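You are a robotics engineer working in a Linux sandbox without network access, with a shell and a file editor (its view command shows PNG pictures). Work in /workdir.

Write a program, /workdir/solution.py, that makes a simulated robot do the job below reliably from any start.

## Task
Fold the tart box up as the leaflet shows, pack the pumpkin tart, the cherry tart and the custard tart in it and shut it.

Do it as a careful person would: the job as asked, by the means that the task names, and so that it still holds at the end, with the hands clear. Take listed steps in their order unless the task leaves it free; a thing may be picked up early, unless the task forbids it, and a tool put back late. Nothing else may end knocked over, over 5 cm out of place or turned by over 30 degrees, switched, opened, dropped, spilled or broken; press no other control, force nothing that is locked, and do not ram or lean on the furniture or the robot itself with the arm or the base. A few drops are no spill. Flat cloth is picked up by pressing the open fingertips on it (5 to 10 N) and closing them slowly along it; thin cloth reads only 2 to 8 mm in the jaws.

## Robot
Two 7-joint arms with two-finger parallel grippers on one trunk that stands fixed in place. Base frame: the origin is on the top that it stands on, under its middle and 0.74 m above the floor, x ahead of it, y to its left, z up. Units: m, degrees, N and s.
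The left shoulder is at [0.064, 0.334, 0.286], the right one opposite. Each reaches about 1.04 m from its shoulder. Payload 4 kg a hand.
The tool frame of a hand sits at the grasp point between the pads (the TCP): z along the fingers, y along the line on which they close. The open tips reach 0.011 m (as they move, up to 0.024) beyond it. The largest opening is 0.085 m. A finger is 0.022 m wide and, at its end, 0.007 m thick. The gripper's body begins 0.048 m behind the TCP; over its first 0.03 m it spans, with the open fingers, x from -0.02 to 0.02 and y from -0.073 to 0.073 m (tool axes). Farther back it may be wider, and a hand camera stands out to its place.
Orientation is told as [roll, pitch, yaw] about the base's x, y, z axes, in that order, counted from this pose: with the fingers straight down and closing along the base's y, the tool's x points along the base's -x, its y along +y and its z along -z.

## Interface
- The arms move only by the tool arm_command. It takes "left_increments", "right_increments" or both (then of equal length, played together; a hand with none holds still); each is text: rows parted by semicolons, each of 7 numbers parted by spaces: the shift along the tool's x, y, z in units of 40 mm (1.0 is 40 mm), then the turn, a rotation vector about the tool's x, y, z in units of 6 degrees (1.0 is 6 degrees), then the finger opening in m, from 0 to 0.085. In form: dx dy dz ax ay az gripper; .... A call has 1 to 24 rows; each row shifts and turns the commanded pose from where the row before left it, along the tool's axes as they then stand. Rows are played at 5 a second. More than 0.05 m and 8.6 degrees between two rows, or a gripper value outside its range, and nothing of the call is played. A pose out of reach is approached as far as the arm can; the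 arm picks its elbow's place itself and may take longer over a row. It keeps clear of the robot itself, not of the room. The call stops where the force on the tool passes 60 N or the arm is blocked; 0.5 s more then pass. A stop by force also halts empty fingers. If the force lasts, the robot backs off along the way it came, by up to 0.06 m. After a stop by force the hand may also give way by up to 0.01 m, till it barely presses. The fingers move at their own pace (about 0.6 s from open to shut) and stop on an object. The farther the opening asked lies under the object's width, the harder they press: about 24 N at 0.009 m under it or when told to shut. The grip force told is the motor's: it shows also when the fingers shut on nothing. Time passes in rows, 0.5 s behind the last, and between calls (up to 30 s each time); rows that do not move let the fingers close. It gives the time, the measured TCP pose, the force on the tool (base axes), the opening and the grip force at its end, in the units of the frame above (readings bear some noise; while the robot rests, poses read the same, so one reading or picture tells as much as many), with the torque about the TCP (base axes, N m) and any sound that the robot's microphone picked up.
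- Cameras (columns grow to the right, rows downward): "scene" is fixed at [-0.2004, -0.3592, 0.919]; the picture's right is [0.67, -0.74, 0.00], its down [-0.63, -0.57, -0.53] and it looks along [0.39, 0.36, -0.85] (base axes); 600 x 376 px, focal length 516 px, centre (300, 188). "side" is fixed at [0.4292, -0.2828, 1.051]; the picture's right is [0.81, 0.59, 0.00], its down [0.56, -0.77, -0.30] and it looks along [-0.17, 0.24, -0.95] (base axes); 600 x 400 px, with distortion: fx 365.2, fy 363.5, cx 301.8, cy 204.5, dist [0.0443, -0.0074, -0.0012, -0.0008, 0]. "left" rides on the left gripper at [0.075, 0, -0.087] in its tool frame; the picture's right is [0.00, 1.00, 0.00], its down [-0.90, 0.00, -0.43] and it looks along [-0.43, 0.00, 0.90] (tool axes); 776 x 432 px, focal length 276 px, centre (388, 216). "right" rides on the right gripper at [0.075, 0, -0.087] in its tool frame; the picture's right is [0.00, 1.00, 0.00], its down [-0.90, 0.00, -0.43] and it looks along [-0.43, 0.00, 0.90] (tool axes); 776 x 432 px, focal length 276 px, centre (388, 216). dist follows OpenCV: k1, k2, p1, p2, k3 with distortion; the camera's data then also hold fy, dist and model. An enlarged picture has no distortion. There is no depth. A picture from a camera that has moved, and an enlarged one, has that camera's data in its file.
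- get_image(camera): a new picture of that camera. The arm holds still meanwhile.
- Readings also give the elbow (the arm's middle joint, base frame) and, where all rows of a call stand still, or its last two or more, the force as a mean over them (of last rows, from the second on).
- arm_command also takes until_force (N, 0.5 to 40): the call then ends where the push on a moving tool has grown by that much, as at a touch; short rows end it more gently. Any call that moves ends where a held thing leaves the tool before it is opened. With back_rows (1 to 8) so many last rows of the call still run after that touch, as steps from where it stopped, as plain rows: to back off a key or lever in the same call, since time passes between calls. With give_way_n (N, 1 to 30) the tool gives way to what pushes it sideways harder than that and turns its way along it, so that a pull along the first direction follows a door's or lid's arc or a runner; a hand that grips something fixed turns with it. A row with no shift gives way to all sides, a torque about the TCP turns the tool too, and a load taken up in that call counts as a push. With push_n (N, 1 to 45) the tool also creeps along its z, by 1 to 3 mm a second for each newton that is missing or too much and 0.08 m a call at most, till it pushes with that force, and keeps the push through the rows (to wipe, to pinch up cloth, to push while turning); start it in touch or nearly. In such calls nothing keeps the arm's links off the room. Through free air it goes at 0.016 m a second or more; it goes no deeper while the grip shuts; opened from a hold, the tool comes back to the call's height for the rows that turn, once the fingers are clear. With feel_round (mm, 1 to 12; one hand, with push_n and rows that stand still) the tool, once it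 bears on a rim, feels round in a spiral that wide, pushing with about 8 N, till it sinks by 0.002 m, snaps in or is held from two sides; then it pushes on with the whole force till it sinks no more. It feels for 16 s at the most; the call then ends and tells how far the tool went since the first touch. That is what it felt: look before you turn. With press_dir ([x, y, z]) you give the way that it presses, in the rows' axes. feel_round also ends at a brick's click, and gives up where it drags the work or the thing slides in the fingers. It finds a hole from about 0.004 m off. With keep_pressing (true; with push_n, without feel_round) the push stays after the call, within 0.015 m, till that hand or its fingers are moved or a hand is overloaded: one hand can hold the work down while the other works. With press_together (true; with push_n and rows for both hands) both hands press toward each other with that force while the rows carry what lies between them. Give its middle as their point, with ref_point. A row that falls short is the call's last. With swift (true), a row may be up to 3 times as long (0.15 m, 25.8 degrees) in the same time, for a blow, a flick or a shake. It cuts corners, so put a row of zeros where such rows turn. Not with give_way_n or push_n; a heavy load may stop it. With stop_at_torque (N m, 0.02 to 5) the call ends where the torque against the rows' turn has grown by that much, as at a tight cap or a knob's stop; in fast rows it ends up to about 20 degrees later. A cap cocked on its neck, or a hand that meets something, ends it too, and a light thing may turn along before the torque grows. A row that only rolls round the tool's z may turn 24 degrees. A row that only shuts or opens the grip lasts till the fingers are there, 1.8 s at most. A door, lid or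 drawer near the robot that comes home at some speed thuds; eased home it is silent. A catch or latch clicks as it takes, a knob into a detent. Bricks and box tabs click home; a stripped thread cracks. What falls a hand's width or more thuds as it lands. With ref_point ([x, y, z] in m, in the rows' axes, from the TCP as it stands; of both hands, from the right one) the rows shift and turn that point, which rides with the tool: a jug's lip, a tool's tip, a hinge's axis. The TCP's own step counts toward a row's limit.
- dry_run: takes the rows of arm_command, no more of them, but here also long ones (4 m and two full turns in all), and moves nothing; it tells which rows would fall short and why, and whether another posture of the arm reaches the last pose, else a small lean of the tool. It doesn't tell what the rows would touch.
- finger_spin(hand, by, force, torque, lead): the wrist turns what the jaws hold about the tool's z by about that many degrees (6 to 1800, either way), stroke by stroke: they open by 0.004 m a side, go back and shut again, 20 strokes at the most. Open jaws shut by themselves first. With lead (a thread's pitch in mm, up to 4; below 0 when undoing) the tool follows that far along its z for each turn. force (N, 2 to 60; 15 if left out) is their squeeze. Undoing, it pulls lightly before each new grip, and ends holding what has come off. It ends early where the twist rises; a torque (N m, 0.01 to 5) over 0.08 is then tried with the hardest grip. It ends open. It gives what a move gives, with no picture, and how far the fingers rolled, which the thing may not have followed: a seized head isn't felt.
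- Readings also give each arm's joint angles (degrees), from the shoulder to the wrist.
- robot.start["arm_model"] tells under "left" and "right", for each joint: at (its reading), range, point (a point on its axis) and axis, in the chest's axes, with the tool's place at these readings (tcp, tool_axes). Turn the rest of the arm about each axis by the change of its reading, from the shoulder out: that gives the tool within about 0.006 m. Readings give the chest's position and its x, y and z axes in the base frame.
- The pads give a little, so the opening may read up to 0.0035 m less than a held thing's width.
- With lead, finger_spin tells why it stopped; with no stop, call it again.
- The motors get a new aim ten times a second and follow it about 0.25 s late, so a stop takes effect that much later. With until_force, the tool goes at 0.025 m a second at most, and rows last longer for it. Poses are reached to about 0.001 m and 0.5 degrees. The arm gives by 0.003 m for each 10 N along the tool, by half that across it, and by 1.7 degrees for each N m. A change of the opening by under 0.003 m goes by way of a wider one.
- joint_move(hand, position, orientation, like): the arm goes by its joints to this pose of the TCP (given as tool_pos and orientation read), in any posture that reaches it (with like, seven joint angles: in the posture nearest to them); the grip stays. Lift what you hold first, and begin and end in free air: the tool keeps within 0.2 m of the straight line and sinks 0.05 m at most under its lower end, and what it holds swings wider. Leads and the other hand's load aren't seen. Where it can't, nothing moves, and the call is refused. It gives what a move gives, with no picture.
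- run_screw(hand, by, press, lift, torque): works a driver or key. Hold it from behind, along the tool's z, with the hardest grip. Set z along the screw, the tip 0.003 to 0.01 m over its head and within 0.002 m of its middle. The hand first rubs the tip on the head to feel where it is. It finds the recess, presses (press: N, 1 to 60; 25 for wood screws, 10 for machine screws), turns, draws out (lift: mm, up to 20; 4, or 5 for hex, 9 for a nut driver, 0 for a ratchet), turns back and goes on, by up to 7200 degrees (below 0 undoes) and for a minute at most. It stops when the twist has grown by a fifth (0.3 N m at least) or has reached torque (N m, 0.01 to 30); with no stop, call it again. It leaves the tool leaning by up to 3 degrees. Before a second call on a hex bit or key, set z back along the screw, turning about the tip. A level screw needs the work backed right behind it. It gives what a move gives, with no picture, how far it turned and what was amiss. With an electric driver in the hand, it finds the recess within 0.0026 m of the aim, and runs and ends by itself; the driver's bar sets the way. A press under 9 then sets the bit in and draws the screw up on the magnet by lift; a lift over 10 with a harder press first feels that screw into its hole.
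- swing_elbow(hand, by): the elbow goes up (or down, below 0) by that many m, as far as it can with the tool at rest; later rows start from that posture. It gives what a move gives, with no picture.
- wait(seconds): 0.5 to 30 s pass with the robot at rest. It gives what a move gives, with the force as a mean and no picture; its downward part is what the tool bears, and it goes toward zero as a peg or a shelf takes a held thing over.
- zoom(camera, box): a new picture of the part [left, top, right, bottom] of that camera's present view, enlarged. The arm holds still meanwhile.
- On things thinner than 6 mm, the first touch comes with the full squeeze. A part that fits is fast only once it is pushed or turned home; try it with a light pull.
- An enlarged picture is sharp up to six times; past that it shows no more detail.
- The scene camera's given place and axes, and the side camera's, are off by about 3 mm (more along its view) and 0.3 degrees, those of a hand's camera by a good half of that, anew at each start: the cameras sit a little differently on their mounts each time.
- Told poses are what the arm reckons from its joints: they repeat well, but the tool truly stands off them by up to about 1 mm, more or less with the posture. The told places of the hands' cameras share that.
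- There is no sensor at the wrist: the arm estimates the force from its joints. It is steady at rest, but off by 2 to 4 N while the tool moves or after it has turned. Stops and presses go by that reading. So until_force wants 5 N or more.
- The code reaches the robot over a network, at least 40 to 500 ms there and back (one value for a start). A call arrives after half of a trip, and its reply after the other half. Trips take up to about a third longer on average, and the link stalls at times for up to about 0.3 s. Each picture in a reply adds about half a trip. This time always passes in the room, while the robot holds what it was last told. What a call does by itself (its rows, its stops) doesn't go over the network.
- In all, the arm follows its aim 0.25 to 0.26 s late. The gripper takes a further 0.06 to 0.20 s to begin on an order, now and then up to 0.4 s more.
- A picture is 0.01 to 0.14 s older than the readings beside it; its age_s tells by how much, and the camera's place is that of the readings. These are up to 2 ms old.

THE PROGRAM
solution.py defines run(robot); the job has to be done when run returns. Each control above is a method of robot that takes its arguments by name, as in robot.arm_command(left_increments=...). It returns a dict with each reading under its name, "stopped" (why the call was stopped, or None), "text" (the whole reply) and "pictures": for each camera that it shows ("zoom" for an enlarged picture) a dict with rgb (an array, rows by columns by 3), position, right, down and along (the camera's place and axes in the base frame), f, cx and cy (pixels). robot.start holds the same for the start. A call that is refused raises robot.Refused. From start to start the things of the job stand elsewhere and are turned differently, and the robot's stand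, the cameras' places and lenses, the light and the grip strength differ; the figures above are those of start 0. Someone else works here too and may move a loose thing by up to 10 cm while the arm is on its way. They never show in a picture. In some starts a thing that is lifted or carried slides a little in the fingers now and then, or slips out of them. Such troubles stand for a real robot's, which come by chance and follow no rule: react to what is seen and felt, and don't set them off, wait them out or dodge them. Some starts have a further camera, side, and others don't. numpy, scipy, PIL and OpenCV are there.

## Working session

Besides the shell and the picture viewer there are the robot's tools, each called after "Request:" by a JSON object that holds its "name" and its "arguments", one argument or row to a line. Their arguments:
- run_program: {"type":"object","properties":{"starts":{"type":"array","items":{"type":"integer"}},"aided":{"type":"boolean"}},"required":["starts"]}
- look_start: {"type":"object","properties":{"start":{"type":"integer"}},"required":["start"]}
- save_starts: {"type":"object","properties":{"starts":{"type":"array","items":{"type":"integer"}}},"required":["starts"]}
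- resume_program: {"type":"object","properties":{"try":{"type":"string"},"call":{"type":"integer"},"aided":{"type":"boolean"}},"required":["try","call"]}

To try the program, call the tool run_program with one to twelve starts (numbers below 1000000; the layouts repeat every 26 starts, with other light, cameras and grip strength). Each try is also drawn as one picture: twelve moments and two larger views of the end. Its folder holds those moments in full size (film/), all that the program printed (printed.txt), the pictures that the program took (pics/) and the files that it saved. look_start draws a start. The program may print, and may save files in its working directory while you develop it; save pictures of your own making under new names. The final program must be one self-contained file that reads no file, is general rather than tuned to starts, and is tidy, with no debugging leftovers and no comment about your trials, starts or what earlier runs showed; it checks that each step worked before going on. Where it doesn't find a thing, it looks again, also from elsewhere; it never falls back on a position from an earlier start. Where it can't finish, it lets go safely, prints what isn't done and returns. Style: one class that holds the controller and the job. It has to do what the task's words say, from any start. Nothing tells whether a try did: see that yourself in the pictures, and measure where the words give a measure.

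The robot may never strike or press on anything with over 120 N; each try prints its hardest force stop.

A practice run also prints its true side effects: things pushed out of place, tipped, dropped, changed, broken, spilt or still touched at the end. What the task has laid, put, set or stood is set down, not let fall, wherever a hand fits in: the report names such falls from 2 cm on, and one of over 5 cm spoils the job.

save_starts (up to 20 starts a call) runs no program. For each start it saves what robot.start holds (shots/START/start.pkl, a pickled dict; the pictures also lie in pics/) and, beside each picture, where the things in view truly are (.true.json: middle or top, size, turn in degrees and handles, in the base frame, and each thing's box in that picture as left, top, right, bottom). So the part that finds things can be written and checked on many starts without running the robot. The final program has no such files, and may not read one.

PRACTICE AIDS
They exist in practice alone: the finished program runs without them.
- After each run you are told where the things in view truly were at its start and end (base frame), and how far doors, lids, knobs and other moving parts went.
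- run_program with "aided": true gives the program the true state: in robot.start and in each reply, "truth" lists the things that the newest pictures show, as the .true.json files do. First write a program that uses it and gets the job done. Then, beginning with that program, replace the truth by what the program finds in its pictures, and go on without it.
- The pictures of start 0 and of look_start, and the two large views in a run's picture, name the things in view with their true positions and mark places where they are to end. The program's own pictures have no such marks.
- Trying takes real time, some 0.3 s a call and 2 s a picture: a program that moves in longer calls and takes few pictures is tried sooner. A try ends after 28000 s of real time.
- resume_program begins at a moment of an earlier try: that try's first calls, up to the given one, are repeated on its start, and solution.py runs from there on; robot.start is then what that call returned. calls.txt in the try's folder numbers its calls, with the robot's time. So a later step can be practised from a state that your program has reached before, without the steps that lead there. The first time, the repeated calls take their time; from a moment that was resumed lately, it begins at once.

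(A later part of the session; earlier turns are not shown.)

View /workdir/runs/095_start199/film.png

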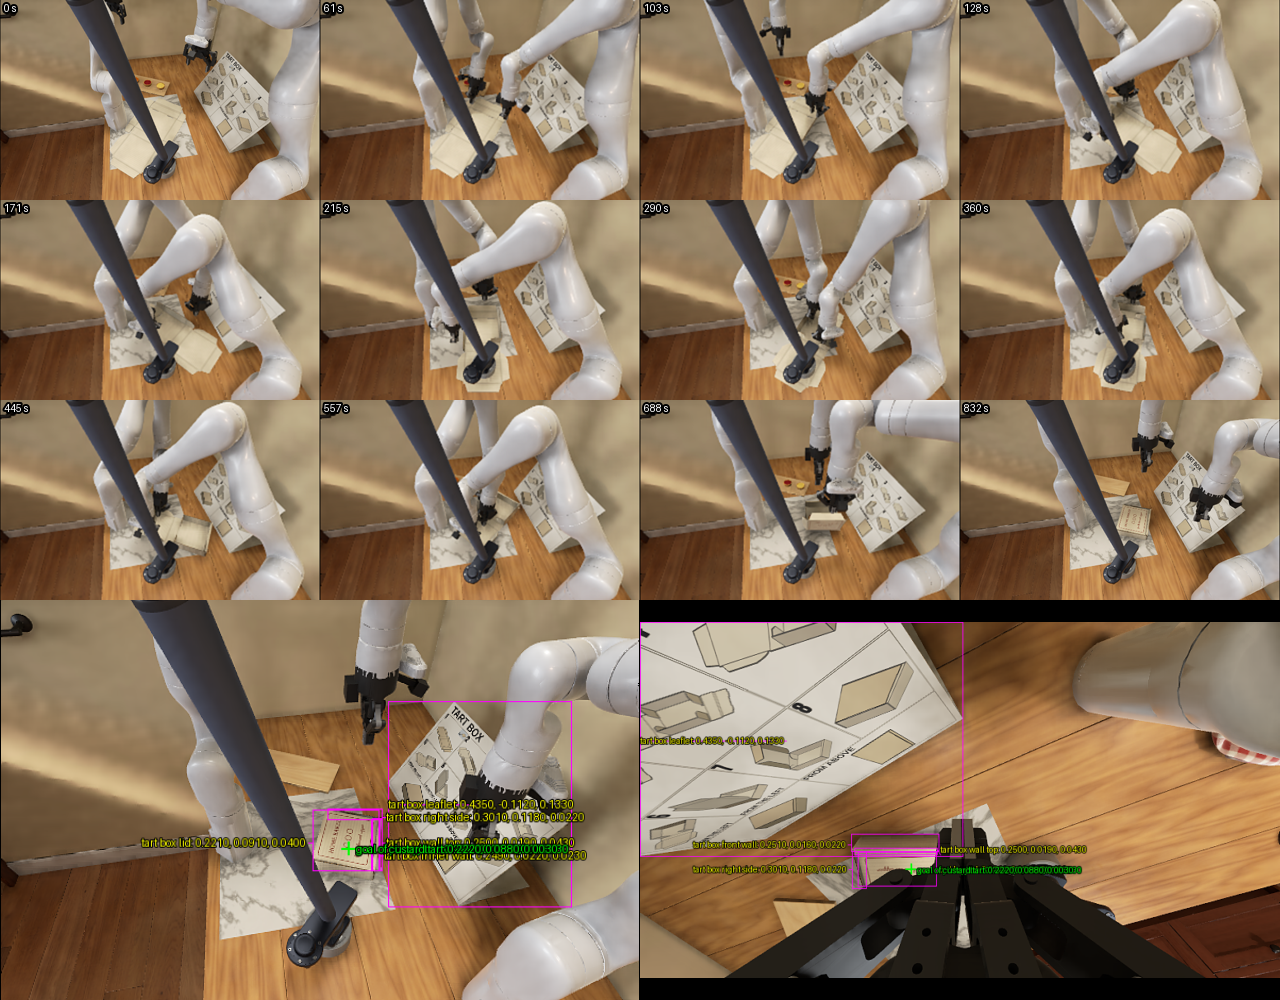

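```bash
cd /workdir; cat src/f_job.py
```

```text
    # ================================================================ moving the box

    def shift_box(self, hand, hold, route):
        """Drags the flat blank, or carries the box by a wall, along a route of poses; tells whether it got there."""
        route = np.column_stack([route[:, :2], np.unwrap(route[:, 2], period=360)])
        route[1:-1] = (route[:-2] + 2 * route[1:-1] + route[2:]) / 4
        places = [in_base(hold, pose) for pose in route]
        self.travel_alone(hand, [raised(places[0], 65), *places, raised(places[-1], 65)])
        self.glance()
        for _ in range(3):
            if not hold.grip:
                route[:, 2] = self.pose[2]
            gaps = [self.distance(self.pose, pose) for pose in route]
            if gaps[-1] < 7 or min(gaps) > 25:
                break
            ahead = [in_base(hold, pose) for pose in route[min(np.argmin(gaps) + 1, len(route) - 1):]]
            self.travel_alone(hand, [in_base(raised(hold, 55), self.pose), *ahead, raised(ahead[-1], 65)])
            if hold.grip:
                self.play(hand, [hold], 15)
                if self.set_grip(hand, 0) > 13:
                    raise Trouble('the fingers did not shut on the wall')
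                self.carry(hand, [place._replace(grip=0) for place in ahead], 18)
                self.set_grip(hand, hold.grip)
            else:
                self.hold_down(hand, hold, 16)
                lag = 6 * unit((route[-1] - self.pose) * (1, 1, 0))
                self.move({hand: ahead + [ahead[-1]._replace(point=ahead[-1].point + lag)]}, 13, push_n=16)
            self.pose = route[-1]
            self.look()
        return self.distance(self.pose, route[-1]) < 16

    def carry(self, hand, places, step):
        """Moves a hand that holds something, and gives up if that leaves the fingers."""
        self.loaded = True
        self.move({hand: places}, step)
        self.loaded = False

    def make_room(self, steps):
        """Brings the box to where the first of the steps can be done: gives the hand, the way and its help."""
        step = steps[0]
        if self.tries(step) > 1:
            self.plan.clear()
        for _ in range(5):
            if step.name not in self.plan or self.distance(self.pose, self.plan[step.name][0]) > 25:
                cost, self.plan = self.plan_moves(steps)
                if cost >= 1e6:
                    break
            if all(self.shift_box(*move) for move in self.plan.pop(step.name)[1]):
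                (slack,), ((hand, way, keys),) = self.best_ways(step, self.folds, self.pose[None])
                if slack > LEAST_SLACK:
                    self.plan[step.name] = self.pose, []
                    self.tried.append((step.name, hand, way))
                    return HANDS[hand], step.ways[way], (step.ways[way].helps or [None])[keys]
        raise Trouble('the box did not come to a place with room')

    # ================================================================ the steps

    def fold_steps(self, s):
        """The steps that fold the box up to its open lid, beginning with the side wall on side `s`."""
        return [self.side_step(s), self.side_step(-s),
                self.ear_step(s, 1), self.ear_step(-s, 1), self.ear_step(-s, -1), self.ear_step(s, -1),
                self.front_step(), self.wing_step(s), self.wing_step(-s), self.flap_step(),
                self.back_step(), self.lid_step()]

    @staticmethod
    def holders(spots, away, facings=(0, 60, -60), leans=(0, 0.3), angles=(0, 55, -55)):
        """The key places, hover and touch, of each way to hold the card down; `away` is the bearing from the work."""
        slopes = [lean * heading(away + angle)[:2] for lean in leans for angle in (angles if lean else (0,))]
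        places = [tips_at(*spot, CARD, away + facing, slope)
                  for slope, spot, facing in itertools.product(slopes, spots, facings)]
        return [[raised(place, 70), place] for place in places]

    @staticmethod
    def pusher(x, y, outward, spin=0):
        """Places of a fingertip whose flat face pushes toward a crease, by its distance from it and its height."""
        return lambda u, z: tips_at(*((x, y) + (u + 11) * heading(outward)[:2]), z, outward + spin)

    def raise_edge(self, hand, at, name, width):
        """Lifts a flat panel by pressing on its edge, and brings the fingertip under it."""
        if self.folds[name] < 10:
            self.play(hand, [at(width + 6, 30), at(width + 6, 6)], 20)
            table = self.feel_table(hand)
            inward, edge = at(0, 0).point - at(1, 0).point, fingertips(at(width, table))
            # The card gives way a little, till the holding hand bears the push.
            for presses in ((2, 8, 12), *[(EDGE_PRESS + 1,)] * 3):
                before = self.pose
                self.play(hand, [at(width - press, table) for press in presses])
                slipped = (in_box(fingertips(self.measured(hand)), self.pose) - edge) @ inward
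                if slipped > 8:
                    break
                self.pose = self.pose + slipped * inward @ yawed(-self.pose[2])
                if in_box(self.pose * (1, 1, 0), before) @ inward < 2.5:
                    break
            arc = [at(width * np.cos(a) - EDGE_PRESS * np.cos(1.5 * a), table + width * np.sin(a))
                   for a in np.radians([0, 7, 14, 21, 28, 35, 42])]
            self.play(hand, [*arc, at(0.8 * width, 0.6 * width)])
        self.play(hand, [at(width + 7, 0.5 * width), at(width + 7, 1.5), at(width, 1.5)], 20)

    def feel_table(self, hand):
        height = self.feel_down(hand, 12, 6)
        if height is not None and height > 2.2:
            raise Trouble('the fingertip did not land on the table')
        return 0.3 if height is None else height + 0.1

    def side_step(self, s):
        def fold(hand, at):
            self.raise_edge(hand, at, name, 41.2)
            self.play(hand, [at(*p) for p in ((38, 2), (30, 8), (20, 16), (8, 22), (-5, 23), (-15, 21), (-23, 19))], 7)
            self.pause(15)
            self.play(hand, [at(-15, 25), at(20, 25), at(35, 35)], 15)

        name, outward, ways = ('side', s), 90 - 90 * s, []
        for spin, y in itertools.product((0, 180), (0, -50, 50)):
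            at = self.pusher(84 * s, y, outward, spin)
            helps = self.holders([(-56 * s, y)], outward + 180, angles=(0, 50, -50, 95, -95))
            ways.append(Way([at(47, 70), at(47, 0), at(-23, 19)], helps, at))
        return Step(f'the {SIDE_NAMES[s]} side wall', {name: 82.0}, {name: 74}, ways, 45, fold)

    def ear_step(self, s, end):
        def at(facing, angle, gap=0.0, z=14.0):
            normal, along = heading(angle) * (s, end, 0), heading(angle + 90) * (s, end, 0)
            half = 11 * abs(normal @ heading(facing)) + 12 * abs(normal @ heading(facing + 90))
            hinge = np.array([s * (84 + 17 / np.tan(np.radians(max(self.folds['side', s], 76)))), end * 73.3, z])
            return tips_at(*(hinge + 30 * along + (half + CARD / 2 + gap) * normal), facing)

        def nudge(facing):
            # Folding its ears leaves the wall leaning out, and the ears' tips in the front wall's way.
            half = 11 * abs(heading(facing)[0]) + 10 * abs(heading(facing)[1])
            spots = (102, -96), (102, -60), (83.5, -60), (83.5, -60), (100, -60)
            return [at(facing, 75, 4, 30)] + [tips_at(s * (x + half), y, 30, facing) for x, y in spots]

        def fold(hand, facing):
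            again = self.folds[name] > 60
            peak = (158 if end < 0 else 166) + 4 * again
            self.play(hand, [at(facing, -10, 10, 70), at(facing, -10, 10),
                             *[at(facing, angle) for angle in np.linspace(0, peak, 10)]], 20)
            self.pause(3 + 3 * again)
            self.play(hand, [at(facing, angle) for angle in (140, 115, 90, 75)] + (nudge(facing) if end < 0 else []))

        name, outward = ('front ear' if end < 0 else 'back ear', s), bearing(np.array([s, end]))
        helps = self.holders([(-48 * s, -42 * end)], outward + 180)
        ways = [Way([at(facing, -10, 10, 70), at(facing, -10, 10), at(facing, 75), at(facing, 165)], helps, facing)
                for facing in outward + np.array([45, -45, 0, 90, -90])]
        return Step(f'the {SIDE_NAMES[s]} {name[0]}', {name: 90.0}, {name: 82 if end < 0 else 86}, ways, 20, fold)

    def front_step(self):
        def on_inner(front, rim):
            a, b = np.radians([front, front + rim + 6])
            return 76.5 + 41.3 * np.cos(a) + 32 * np.cos(b), 0.5 + 41.3 * np.sin(a) + 32 * np.sin(b)

        def astride(x, facing, y, z, grip, lean=0.0):
            """The fingers on both sides of the walls, by the place of the outer fingertip."""
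            across = grip / 2 * unit([1, lean])
            return tips_at(x, y + across[0], z + across[1], facing, (0, -lean), grip)

        def behind(x, facing, front, radius=37.0, grip=85.0):
            a = np.radians(front)
            return astride(x, facing, -78 - radius * np.cos(a), 2 + radius * np.sin(a), grip, 0.42)

        def sinking(x, facing):
            # The inner fingertip keeps its spot on the sinking wall, which would buckle if it slid toward the edge.
            return [astride(x, facing, *row) for row in ((-78.5, 29, 35), (-78, 24.5, 31.8), (-78, 20.5, 28.5),
                                                         (-78, 17, 25), (-78, 11, 25), (-78, 5, 25))]

        def roll_flat(hand, x, facing):
            at = self.pusher(x, 0, -90)
            self.play(hand, [at(171, 30), at(171, 6)], 20)
            if self.folds['rim'] + self.folds['inner'] < 15:
                table = self.feel_table(hand)
                self.play(hand, [at(164, table), at(157, table), at(157, table + 5), at(156, table + 12), at(154, 20),
                                 at(151, 28), at(147, 36), at(139, 38), at(131, 38)], 9)
                self.play(hand, [at(150, 44), at(171, 40), at(171, 6)], 30)
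            self.play(hand, [at(*p) for p in ((160, 7), (152, 15), (144, 23), (134, 30), (122, 34))], 12)
            # The inner wall is kept high till the front wall stands, lest it drag the ears along.
            self.play(hand, [at(*on_inner(*p)) for p in ((12, 74), (22, 72), (32, 70), (42, 68), (52, 66), (62, 64),
                                                         (74, 64), (77, 74), (78, 84), (79, 92))])
            self.play(hand, [astride(x, facing, -42 - grip, 47, grip) for grip in (0, 8, 16, 24, 32, 40, 47)])
            self.play(hand, [astride(x, facing, *row) for row in ((-89, 41, 47), (-85, 37, 43), (-81.5, 33, 39))]
                      + sinking(x, facing))

        def roll_curled(hand, x, facing, keys):
            # Pressing the back ears down stands the side walls upright, and the front ears sink out of the way.
            helper, (over_ears, on_ears, over_rim, on_rim) = OTHER[hand], keys
            self.play(helper, [raised(on_ears, up) for up in (15, 10, 6, 3, 1, 0)])
            self.holder = helper
            # The outer finger pushes the front wall upright, and the lean keeps the inner one above the inner wall.
            self.play(hand, [behind(x, facing, start, 56), *[behind(x, facing, front, 37, grip) for front, grip in zip(
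                np.linspace(start, 90, 9), np.linspace(85, 57, 9))]], 20)
            self.play(hand, [astride(x, facing, -78, *row) for row in (
                (40, 51, 0.42), (40, 45, 0.42), (40, 39, 0.42), (38, 39, 0.28), (36, 35, 0.14), (33, 35))])
            self.play(hand, sinking(x, facing) + [astride(x, facing, -79, 5, 20)])
            self.play(helper, [over_ears], 15)
            pinch(hand, x, facing)
            # Creases that have gone slack no longer push the tabs down, so the other hand does as the pinch opens.
            self.play(helper, [over_ears._replace(grip=0), over_rim], 20)
            self.play(helper, [raised(on_rim, 12), on_rim], 4)
            self.set_grip(hand, 20)
            self.play(helper, [over_rim], 15)

        def pinch(hand, x, facing):
            self.play(hand, [astride(x, facing, -79, 5, 20)]
                      + [tips_at(x, y, 5, facing, grip=15)._replace(grip=0) for y in (-72, -74, -74, -72)])
            if self.measured(hand).grip > 12:
                raise Trouble('the inner wall did not go down')

        def fold(hand, detail):
            x, facing = detail[:2]
            if standing:
                self.play(hand, [astride(x, facing, -88, 5, 30)], 15)
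            else:
                (roll_curled if curled else roll_flat)(hand, *detail)
            pinch(hand, x, facing)
            self.set_grip(hand, 30)
            self.play(hand, [tips_at(x, -72, 58, facing, grip=30), *[tips_at(x, -73, 54, facing)] * 4])
            if self.measured(hand).grip > 1.5:
                raise Trouble('the front wall sprang open')
            self.feel_down(hand, 19, 25 + 10 * standing)

        standing, curled = is_locked(self.folds), self.folds['rim'] + self.folds['inner'] > 75
        start, ways = np.clip(self.folds['front'] - 15, 8, 35), []
        for s, facing in itertools.product((1, -1), (0, 180)):
            x = -s * (25 if curled else 10)
            at, last = self.pusher(x, 0, -90), [astride(x, facing, -78, 36, 40), astride(x, facing, -78, 10, 12)]
            if standing:
                ways.append(Way([astride(x, facing, -88, 75, 30), *last], (), (x, facing)))
            elif curled:
                keys = [*[tips_at(0, 71, z, 90, (0, 0.2), 85) for z in (72, 27.5)],
                        *[tips_at(70 * s, -71, z, 90 - 45 * s, (0.4 * s, 0)) for z in (75, 38)]]
                ways.append(Way([raised(behind(x, facing, start, 56), 65), behind(x, facing, start, 56),
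                                 behind(x, facing, 90, 37, 57), *last], [keys], (x, facing, keys)))
            else:
                ways.append(Way([at(171, 70), at(171, 0), at(49, 46), *last],
                                self.holders([(25 * s, 50)], 90, leans=(0.2, 0.35)), (x, facing)))
        return Step('the front wall', {'front': 89.0, 'rim': 82.0, 'inner': 97.0}, {'front': 83, 'inner': 80}, ways,
                    0 if curled else 45, fold, clicks=2)

    def wing_step(self, s):
        def fold(hand, at):
            self.raise_edge(hand, at, name, 32.7)
            self.play(hand, [at(*p) for p in ((26, 2), (22, 5.5), (18, 9.5), (14, 13), (4, 17), (-5, 18))], 12)
            self.play(hand, [at(-8, 20), at(25, 22), at(30, 35)])

        name, outward, ways = ('wing', s), 90 - 90 * s, []
        for spin, y in itertools.product((0, 180), (205, 228, 190)):
            at, helps = self.pusher(79.6 * s, y, outward, spin), self.holders([(-53 * s, y)], outward + 180)
            ways.append(Way([at(39, 70), at(39, 0), at(-8, 18)], helps, at))
        return Step(f'the {SIDE_NAMES[s]} wing', {name: 50.0}, {name: 36}, ways, 45, fold)

    def flap_step(self):
        def fold(hand, at):
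            self.raise_edge(hand, at, 'flap', 32.7)
            self.play(hand, [at(*p) for p in ((26, 2), (22, 5.5), (18, 9.5), (14, 13), (4, 17), (-6, 18), (-13, 17),
                                              (-19, 14), (-27, 12), (-31, 8), (-31, 6))], 12)
            self.pause(8)
            self.play(hand, [at(-21, 20), at(25, 22)])

        ways = []
        for x in (0, -45, 45):
            at, helps = self.pusher(x, 260.3, 90), self.holders([(x, 140)], -90, leans=(0.2, 0.35))
            ways.append(Way([at(39, 70), at(39, 0), at(-31, 9)], helps, at))
        return Step('the flap', {'flap': 103.0}, {'flap': 96}, ways, 45, fold)

    def back_step(self):
        def pinch(facing, back, lid, grip=0.0, off=0.0):
            tilt = np.radians(back + lid + 8)
            y, z = lid_point(back, lid, 142.9) + (9 + off) * np.array([-np.sin(tilt), np.cos(tilt)])
            return tips_at(0, y, z, facing, (0, -np.tan(tilt)))._replace(grip=grip)

        def under(angle, drop):
            return at(76.5 + 181 * np.cos(np.radians(angle)), 1.5 + 181 * np.sin(np.radians(angle)) - drop)

        def fold(hand, facing):
            # Pulling the lid up by its flap, kept straight, breaks the back wall's crease and not the lid's.
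            back, lid = self.folds['back'], self.folds['lid']
            if back < 15:
                self.play(hand, [pinch(facing, back, lid, 30, 50), pinch(facing, back, lid, 30)], 20)
                self.set_grip(hand, 0)
                self.play(hand, [pinch(facing, *p) for p in [(back + 2, lid + 2), (max(back, 8), 4), (15, 4), (22, 4),
                                                             (29, 4), *[(35, 4)] * 6, (24, 3), (14, 0)]])
                self.set_grip(hand, 30)
                self.play(hand, [pinch(facing, 14, 0, 30, 45)])
            self.play(hand, [at(272, 100), at(272, 40)])
            self.play(hand, [at(272, 8), at(260, 8), *[under(angle, 24) for angle in (10, 13, 17, 22, 30, 40)]], 20)
            self.play(hand, [*[under(angle, 26) for angle in (50, 60, 70, 80)], at(*top)], 30)
            self.pause(3)
            self.play(hand, [under(70, 26), under(50, 26), at(240, 120), at(240, 170)])

        at, top = self.pusher(0, 0, 90), lid_point(76, 22, 144.4) - np.array([0, 28])
        helps = self.holders([(0, -18), (0, -35)], -90, (0, 90, -90), (0.3, 0.45))
        ways = [Way([pinch(facing, 0, 0, 30, 60), pinch(facing, 0, 0, 30), pinch(facing, 35, 4), at(272, 100),
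                     at(272, 8), at(*top)], helps, facing) for facing in (0, 180)]
        return Step('the back wall', {'back': 38.0, 'lid': 8.0}, {'back': 22}, ways, 30, fold)

    def lid_step(self):
        def behind(back, lid, gap=0.0):
            y, z = lid_point(back, lid, 120)
            return at(y + gap, z)

        def fold(hand, stop):
            back, lid = self.folds['back'], self.folds['lid']
            self.play(OTHER[hand], [raised(stop, 60), stop, stop._replace(point=stop.point + (0, 10, 0))], 20)
            self.play(hand, [behind(back, lid, 45), *[behind(*p) for p in (
                (back, lid), (58, 18), (68, 22), (78, 28), (88, 35), (90, 43), (90, 50))]], 30)
            self.pause(12)
            self.play(hand, [*[behind(*p) for p in ((85, 38), (70, 28), (52, 18))], at(175, 150), at(185, 215)])
            self.play(OTHER[hand], [stop._replace(point=stop.point - (0, 5, 0))])

        at, stop = self.pusher(0, 0, 90), tips_at(0, -100, 15, -90, (0, -0.3))
        way = Way([at(250, 170), behind(38, 8, 45), behind(78, 28), behind(90, 50)], [[raised(stop, 60), stop]], stop)
        return Step('the lid', {'back': 47.0, 'lid': 25.0}, {'back': 39, 'lid': 17}, [way], 0, fold)

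    def grasps(self, hand, tart, lean):
        """The base-frame places in which a hand can take a tart, each with its slack."""
        places = [tips_at(*tart[:2], tart[2] - TART_TOP + 8, facing, lean * heading(facing)[:2], 72)
                  for facing in range(0, 360, 20)]
        low = stacked(places)
        return places, np.min([self.joint_slack(hand, low)[0], self.hand_slack(hand, raised(low, 50)),
                               self.alone_slack(hand, low)], 0)

    def tart_step(self, name, x, y, facing):
        def pack(hand, detail):
            self.take_tart(hand, name, *detail)
            self.set_tart(hand, name, detail[1])

        ways = []
        for lean in (0, 0.2, -0.2, 0.4, -0.4):
            hands = {hand: min(self.grasps(hand, self.tarts[name], lean)[1].max(), AMPLE_SLACK - 25 * abs(lean))
                     for hand in HANDS}
            slots = [tips_at(x, y, CARD + 3, way, lean * heading(way)[:2], 53) for way in (facing, facing + 180)]
            ways += [Way([raised(slot, 48), raised(slot, 3)], (), (lean, slot), hands) for slot in slots]
        return Step(f'the {name} tart', {}, {}, ways, 0, pack, name)

    def take_tart(self, hand, name, lean, slot):
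        for _ in range(4):
            places, slack = self.grasps(hand, self.tarts[name], lean)
            slack = np.minimum(slack, self.off_card(stacked(places), card_above(self.folds, 12)) + 6)
            if slack.max() < 2 * LEAST_SLACK:
                raise Trouble('the tart cannot be taken this way')
            spins = [abs(wrap(bearing(place.axes[:, 0]) - bearing(slot.axes[:, 0]) - self.pose[2])) for place in places]
            grasp = places[np.argmax(np.minimum(slack, 20) - np.array(spins) / 30 + 3 * np.minimum(slack, 0))]
            self.travel_alone(hand, [raised(grasp, 70), grasp, in_base(slot, self.pose)])
            shift = self.look_for_tart([self.snap(hand)], name)
            if np.linalg.norm(shift) < 12:
                break
            self.chart_room()
        else:
            raise Trouble('the tart was not where it had been seen')
        grasp = grasp._replace(point=grasp.point + shift)
        self.move({hand: [raised(grasp, 40), raised(grasp, 14)]}, 15)
        height = self.feel_down(hand, 36, 7)
        if height is None or height > self.tarts[name][2] - 5:
            raise Trouble('the fingers did not come down beside the tart')
        self.move({hand: [raised(self.aim[hand], 3 + tip_length(53) - tip_length(72))]})
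        if not 50 < self.set_grip(hand, TART_GRIP) < 57:
            raise Trouble('the fingers did not shut on the tart')

    def look_for_tart(self, views, name):
        """Finds a tart again, from farther off if need be; gives its shift."""
        before = self.tarts[name]
        found = self.find_tarts(views, [name], before, 140)
        if not found:
            found = self.find_tarts(self.survey(), [name]) or self.find_tarts([self.view_of(before)], [name])
            if not found:
                raise Trouble(f'the {name} tart was not found')
            self.tarts.update(found)
            return np.full(3, np.inf)
        self.tarts.update(found)
        return self.tarts[name] - before

    def set_tart(self, hand, name, slot):
        slot = slot._replace(grip=TART_GRIP)
        start = raised(self.aim[hand], 52 - fingertips(self.aim[hand])[2])
        path = self.leg(hand, start, in_base(raised(slot, 46), self.pose), self.aim[OTHER[hand]])[1]
        if path is None:
            raise Trouble('the tart has no clear path')
        try:
            self.carry(hand, path, 30)
            self.glance()
        except Trouble:
            if self.has_tart(hand):
                self.move({hand: [start]}, 30)
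            raise
        self.play(hand, [raised(slot, 44), raised(slot, 14)], 15)
        self.feel_down(hand, 14, 6)
        self.set_grip(hand, 62)
        self.tarts[name] = placed(fingertips(slot) * (1, 1, 0) + UP * (CARD + TART_TOP), self.pose)

    def tuck_step(self):
        def at(s, facing, x, back, lid, inward=27.0, roll=0.2, up=0.0):
            y, z = lid_point(back, lid, 130, inward)
            return tips_at(s * (x + 11), y - 12 * roll, z - 12 + up, facing, (0.06 * s, roll))

        def tuck(hand, facings):
            def both(rows, step):
                self.move({side: [in_base(at(s, facings[s], *row), self.pose) for row in rows]
                           for side, s in ((hand, 1), (OTHER[hand], -1))}, step)

            back, lid = self.folds['back'], self.folds['lid']
            both([(118, back, lid, 23, 0.2, 50), (118, back, lid, 23), (104, back, lid, 23),
                  *[(x, back, lid, inward) for x, inward in ((98, 24), (92, 25), (86, 26), (81, 27), (76, 27))]], 40)
            both([(76, b, l, 27, roll) for b, l, roll in (
                (back + 3, lid + 10, 0.05), (back + 12, lid + 17, -0.1), (back + 24, lid + 21, -0.2), (86, 50, -0.2),
                (90, 57, -0.2), (90, 64, -0.2), (90, 66, -0.1), (90, 70, 0))], 20)
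            both([(84, 90, 70, 27, 0), (104, 90, 70, 27, 0), (104, 90, 70, 27, 0, 70)], 40)
            # The box slides toward the lid as its back wall comes upright.
            self.pose = self.pose + 13 * heading(self.pose[2] + 90)

        tucked = {'back': 90.0, 'lid': 66.0, ('wing', 1): 88.0, ('wing', -1): 88.0}
        rows = [(118, 47, 25, 23, 0.2, 50), (118, 47, 25, 23), (76, 47, 25), (76, 71, 46, 27, -0.2),
                (76, 90, 64, 27, -0.2), (104, 90, 70, 27, 0)]
        ways = [Way([at(1, one, *row) for row in rows], [[at(-1, two, *row) for row in rows]], {1: one, -1: two})
                for one, two in ((0, 180), (0, 0), (180, 180))]
        return Step('the wings', tucked, {'lid': 55, ('wing', 1): 76, ('wing', -1): 76}, ways, 0, tuck)

    def shut_step(self):
        def shut(hand, place):
            self.play(hand, [raised(place, 61)])
            if (self.feel_down(hand, 61, 15) or 0) > 52:
                raise Trouble('the lid did not go down')
            self.pause(5)
            self.lift_hands(hand, height=130)
            self.pause(3)

        places = [tips_at(0, -35, 39, facing) for facing in range(0, 360, 45)]
        ways = [Way([raised(place, 95), place], (), place) for place in places]
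        return Step('the lid shut', {'lid': 91.0}, {'lid': 83}, ways, 0, shut)

    # ================================================================ the job

    def attempt(self, steps):
        """One attempt at the first of the steps; tells whether it worked."""
        step = steps[0]
        hand, way, keys = self.make_room(steps)
        if keys:
            self.travel({hand: in_base(way.keys[0], self.pose), OTHER[hand]: in_base(keys[0], self.pose)})
            self.glance()
        if step.force:
            self.hold_down(OTHER[hand], keys[-1], step.force)
            self.glance()
        elif not keys and not step.tart:
            self.travel_alone(hand, [in_base(key, self.pose) for key in way.keys])
            self.glance()
        step.method(hand, way.detail)
        self.folds.update(step.folds)
        return self.achieved(step)

    def achieved(self, step):
        """Looks whether things are as a step should leave them."""
        views = self.look(step.folds)
        if not step.tart:
            fast = self.clicks >= step.clicks or self.tries(step) > 5
            return fast and all(self.folds[name] >= angle for name, angle in step.least.items())
        if self.boxed(step.tart):
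            self.look_for_tart(views, step.tart)
        place = in_box(self.tarts[step.tart], self.pose)[:2]
        # A tart that lies askew in the box is set right if it can be taken again, and else left there.
        astray = min(np.linalg.norm(place - slot[:2]) for slot in TART_SLOTS) > 12
        if not self.boxed(step.tart) or astray and self.tries(step) < 3:
            return False
        self.packed.append(place)
        del self.tarts[step.tart]
        return True

    def tries(self, step):
        return sum(name == step.name for name, *_ in self.tried)

    def let_go(self):
        """Sets down a tart that is still held, opens the fingers and lifts the hands clear, the holding one last."""
        self.loaded = False
        for hand in sorted(HANDS, key=lambda hand: hand == self.holder):
            opening = self.measured(hand).grip
            with contextlib.suppress(Trouble, self.robot.Refused):
                if self.has_tart(hand):
                    self.feel_down(hand, fingertips(self.aim[hand])[2], 6)
            with contextlib.suppress(Trouble, self.robot.Refused):
                if opening > 1.5 and fingertips(self.aim[hand])[2] < 150:
                    self.set_grip(hand, min(opening + 16, 85))
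            with contextlib.suppress(Trouble, self.robot.Refused):
                self.lift_hands(hand, height=95)

    def has_tart(self, hand):
        return self.aim[hand].grip == TART_GRIP and self.measured(hand).grip > TART_GRIP + 2

    def remaining(self, side, done):
        """The steps that are still to do, as things now lie."""
        slots = sorted(TART_SLOTS, key=lambda slot: -min([50] + [np.linalg.norm(at - slot[:2]) for at in self.packed]))
        tarts = [self.tart_step(name, *slot) for name, slot in zip([one for one in TARTS if one in self.tarts], slots)]
        steps = self.fold_steps(side) + tarts + [self.tuck_step(), self.shut_step()]
        return [step for step in steps if step.name not in done]

    def run(self):
        done, setbacks, troubled = [], 0, False
        try:
            self.take_stock()
            side = min((1, -1), key=lambda s: self.plan_moves(self.fold_steps(s)[:2])[0])
        except (Trouble, ValueError, self.robot.Refused) as trouble:
            print(f'Nothing is done: {trouble}')
            return
        while (steps := self.remaining(side, done)) and setbacks < 8:
            try:
                worked = self.achieved(steps[0]) if troubled else self.attempt(steps)
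                done, setbacks = (done + [steps[0].name], 0) if worked else (done, setbacks + (not troubled))
                troubled = False
            except (Trouble, ValueError, self.robot.Refused) as trouble:
                print(f'{steps[0].name}: {trouble}')
                setbacks, troubled = setbacks + 1, True
                self.let_go()
        if steps:
            self.let_go()
            print('Not done:', ', '.join(step.name for step in steps))
        elif self.clicks < 2:
            print('The tabs of the inner wall were not heard to click home.')
```

```bash
cd /workdir; for s in 206 186 201 207; do echo "== $s"; cat runs/095_start$s/printed.txt | head -20; wc -l runs/095_start$s/calls.txt; done; head -c 1500 runs/095_start206/calls.txt; echo; cat dev/h2.py; cat tools/mont.py
```

```text
== 206
the front wall: the inner wall did not go down
the front wall: the box did not come to a place with room
the front wall: the box did not come to a place with room
the front wall: the box did not come to a place with room
the front wall: the box did not come to a place with room
the front wall: the box did not come to a place with room
the front wall: the box did not come to a place with room
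the front wall: the box did not come to a place with room
Not done: the front wall, the left wing, the right wing, the flap, the back wall, the lid, the pumpkin tart, the cherry tart, the custard tart, the wings, the lid shut
239 runs/095_start206/calls.txt
== 186
the right side wall: stopped in row 12 (right hand): the force on the tool passed its limit at 60 N (the readings are from after the stop); the commanded pose is now the measured one
the front wall: the inner wall did not go down
513 runs/095_start186/calls.txt
== 201
the front wall: the inner wall did not go down
502 runs/095_start201/calls.txt
== 207
the front wall: the inner wall did not go down
the cherry tart: the box is not where it was
490 runs/095_start207/calls.txt
1 3.6 s joint_move
2 6.5 s joint_move
3 8.0 s arm_command
4 8.2 s get_image
5 8.8 s get_image
6 10.9 s arm_command
7 12.7 s arm_command
8 12.9 s get_image
9 13.4 s get_image
10 15.6 s arm_command
11 17.5 s arm_command
12 17.7 s get_image
13 18.2 s get_image
14 27.1 s arm_command
15 29.8 s joint_move
16 30.0 s get_image
17 60.9 s arm_command
18 64.0 s arm_command
19 65.7 s arm_command
20 67.4 s swing_elbow
21 70.6 s arm_command
22 71.8 s swing_elbow
23 73.0 s arm_command
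24 74.2 s swing_elbow
25 74.5 s get_image
26 74.9 s get_image
27 76.8 s arm_command
28 78.2 s arm_command
29 79.6 s arm_command
30 79.8 s get_image
31 80.3 s get_image
32 82.3 s arm_command
33 83.8 s arm_command
34 85.1 s arm_command
35 87.5 s arm_command
36 88.8 s arm_command
37 92.2 s arm_command
38 108.0 s wait
39 109.9 s arm_command
40 111.9 s arm_command
41 112.2 s get_image
42 112.6 s get_image
43 118.3 s arm_command
44 119.6 s arm_command
45 123.8 s arm_command
46 126.3 s arm_command
47 129.9 s arm_command
48 132.4 s arm_command
49 133.7 s swing_elbow
50 135.2 s arm_command
51 136.5 s swing_elbow
52 136.7 s get_image
53 137.2 s get_image
54 138.6 s arm_command
55 140.2 s arm_command
56 141.9 s arm_command
57 144.5 s arm_command
58 146.4 s arm_command
59 148.4 s arm_command
60 148.7 s get_image
61 149.1 s get_image
62 154.1 s arm_command
63 155.7 s swing_elbow
64 156.7 s arm_command
65 156.9 s get_image
66 157.4 s get_image
67 159.2 s arm_command
68 160.8 s arm_command
69 162.2 s arm_command
70 162.4 s g


def tell(P, hand, tag='', look=True):
    if look: P.call('get_image', camera=OTHER[hand])
    T = P.T; m = P.measured(hand); a = P.aim[hand]; f = in_box(fingertips(m), P.pose); fa = in_box(fingertips(a), P.pose)
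    v = {TN[n]: float(t['now']) for n, t in T.items() if n in TN}
    P.log(tag, 'ask in%.0f z%.0f g%.0f' % (fa[1] + a.grip / 2, fa[2], a.grip), '| in%.1f out%.1f z%.1f g%.1f' % (f[1] + m.grip / 2, f[1] - m.grip / 2, f[2], m.grip),
          'F', (P.reading(hand, 'force') @ yawed(P.pose[2]))[1:], fl(v, ['front', 'rim', 'inner', ('side', 1), ('side', -1), ('front ear', 1), ('front ear', -1)]),
          'sum %.0f' % (v['front'] + v['rim'] + v['inner'] - 180) if all(k in v for k in ('front', 'rim', 'inner')) else '')
def boot2(robot):
    """At a moment when the holder presses and the working hand hovers before the front wall."""
    start = pickle.load(open('/workdir/shots/0/start.pkl', 'rb'))
    if 'arm_model' not in robot.start: robot.start['arm_model'] = start['arm_model']
    P = Dev(robot)
    for h in HANDS:
        if P.aim[h].grip < 2: P.aim[h] = P.aim[h]._replace(grip=0.0)
    hand = max(HANDS, key=lambda h: fingertips(P.aim[h])[2])
    for c in (*HANDS, 'scene'): P.call('get_image', camera=c)
    P.pose = true_pose(P.T); P.folds.update({TN[n]: float(t['now']) for n, t in P.T.items() if n in TN}); P.holder = OTHER[hand]
    x = 10 * np.sign(in_box(fingertips(P.aim[hand]), P.pose)[0])
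    facing = min((0, 180), key=lambda f: abs(P.joint_slack(hand, in_base(tips_at(x, -60, 40, f), P.pose))[1] - P.joint_slack(hand, P.aim[hand])[1]) - min(P.joint_slack(hand, in_base(tips_at(x, -60, 40, f), P.pose))[0], 20))
    return P, hand, (x, facing)
OFF = (0, 0)
def run(robot):
    P, hand, detail = boot2(robot); P.log(hand, detail, fl(P.folds))
    P.pose = P.pose + np.array([*OFF, 0]) @ yawed(-P.pose[2]); play = P.play
    def played(hand, places, *a, **k):
        r = play(hand, places, *a, **k); tell(P, hand); return r
    P.play = played
    try: P.front_step().method(hand, detail); tell(P, hand, 'end')
    except Trouble as e: P.log('TROUBLE', e)
import sys,glob,os
from PIL import Image,ImageDraw
run='/workdir/runs/'+sys.argv[1]; ims=[]
fs=sorted((f for f in glob.glob(run+'/pics/*.png') if not os.path.basename(f).startswith('000')),key=lambda f:int(os.path.basename(f).split('_')[0]))
ns=[int(l.split()[0]) for l in open(run+'/calls.txt') if 'get_image' in l]
for n in sys.argv[2:]:
    f=fs[ns.index(int(n))]; im=Image.open(f).convert('RGB'); ImageDraw.Draw(im).text((4,4),n+' '+f.split('/')[-1],fill='yellow'); ims.append(im)
w,h=ims[0].size; M=Image.new('RGB',(2*w,h*((len(ims)+1)//2)))
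for i,im in enumerate(ims): M.paste(im,(i%2*w,i//2*h))
M.save('/tmp/m.png')
```

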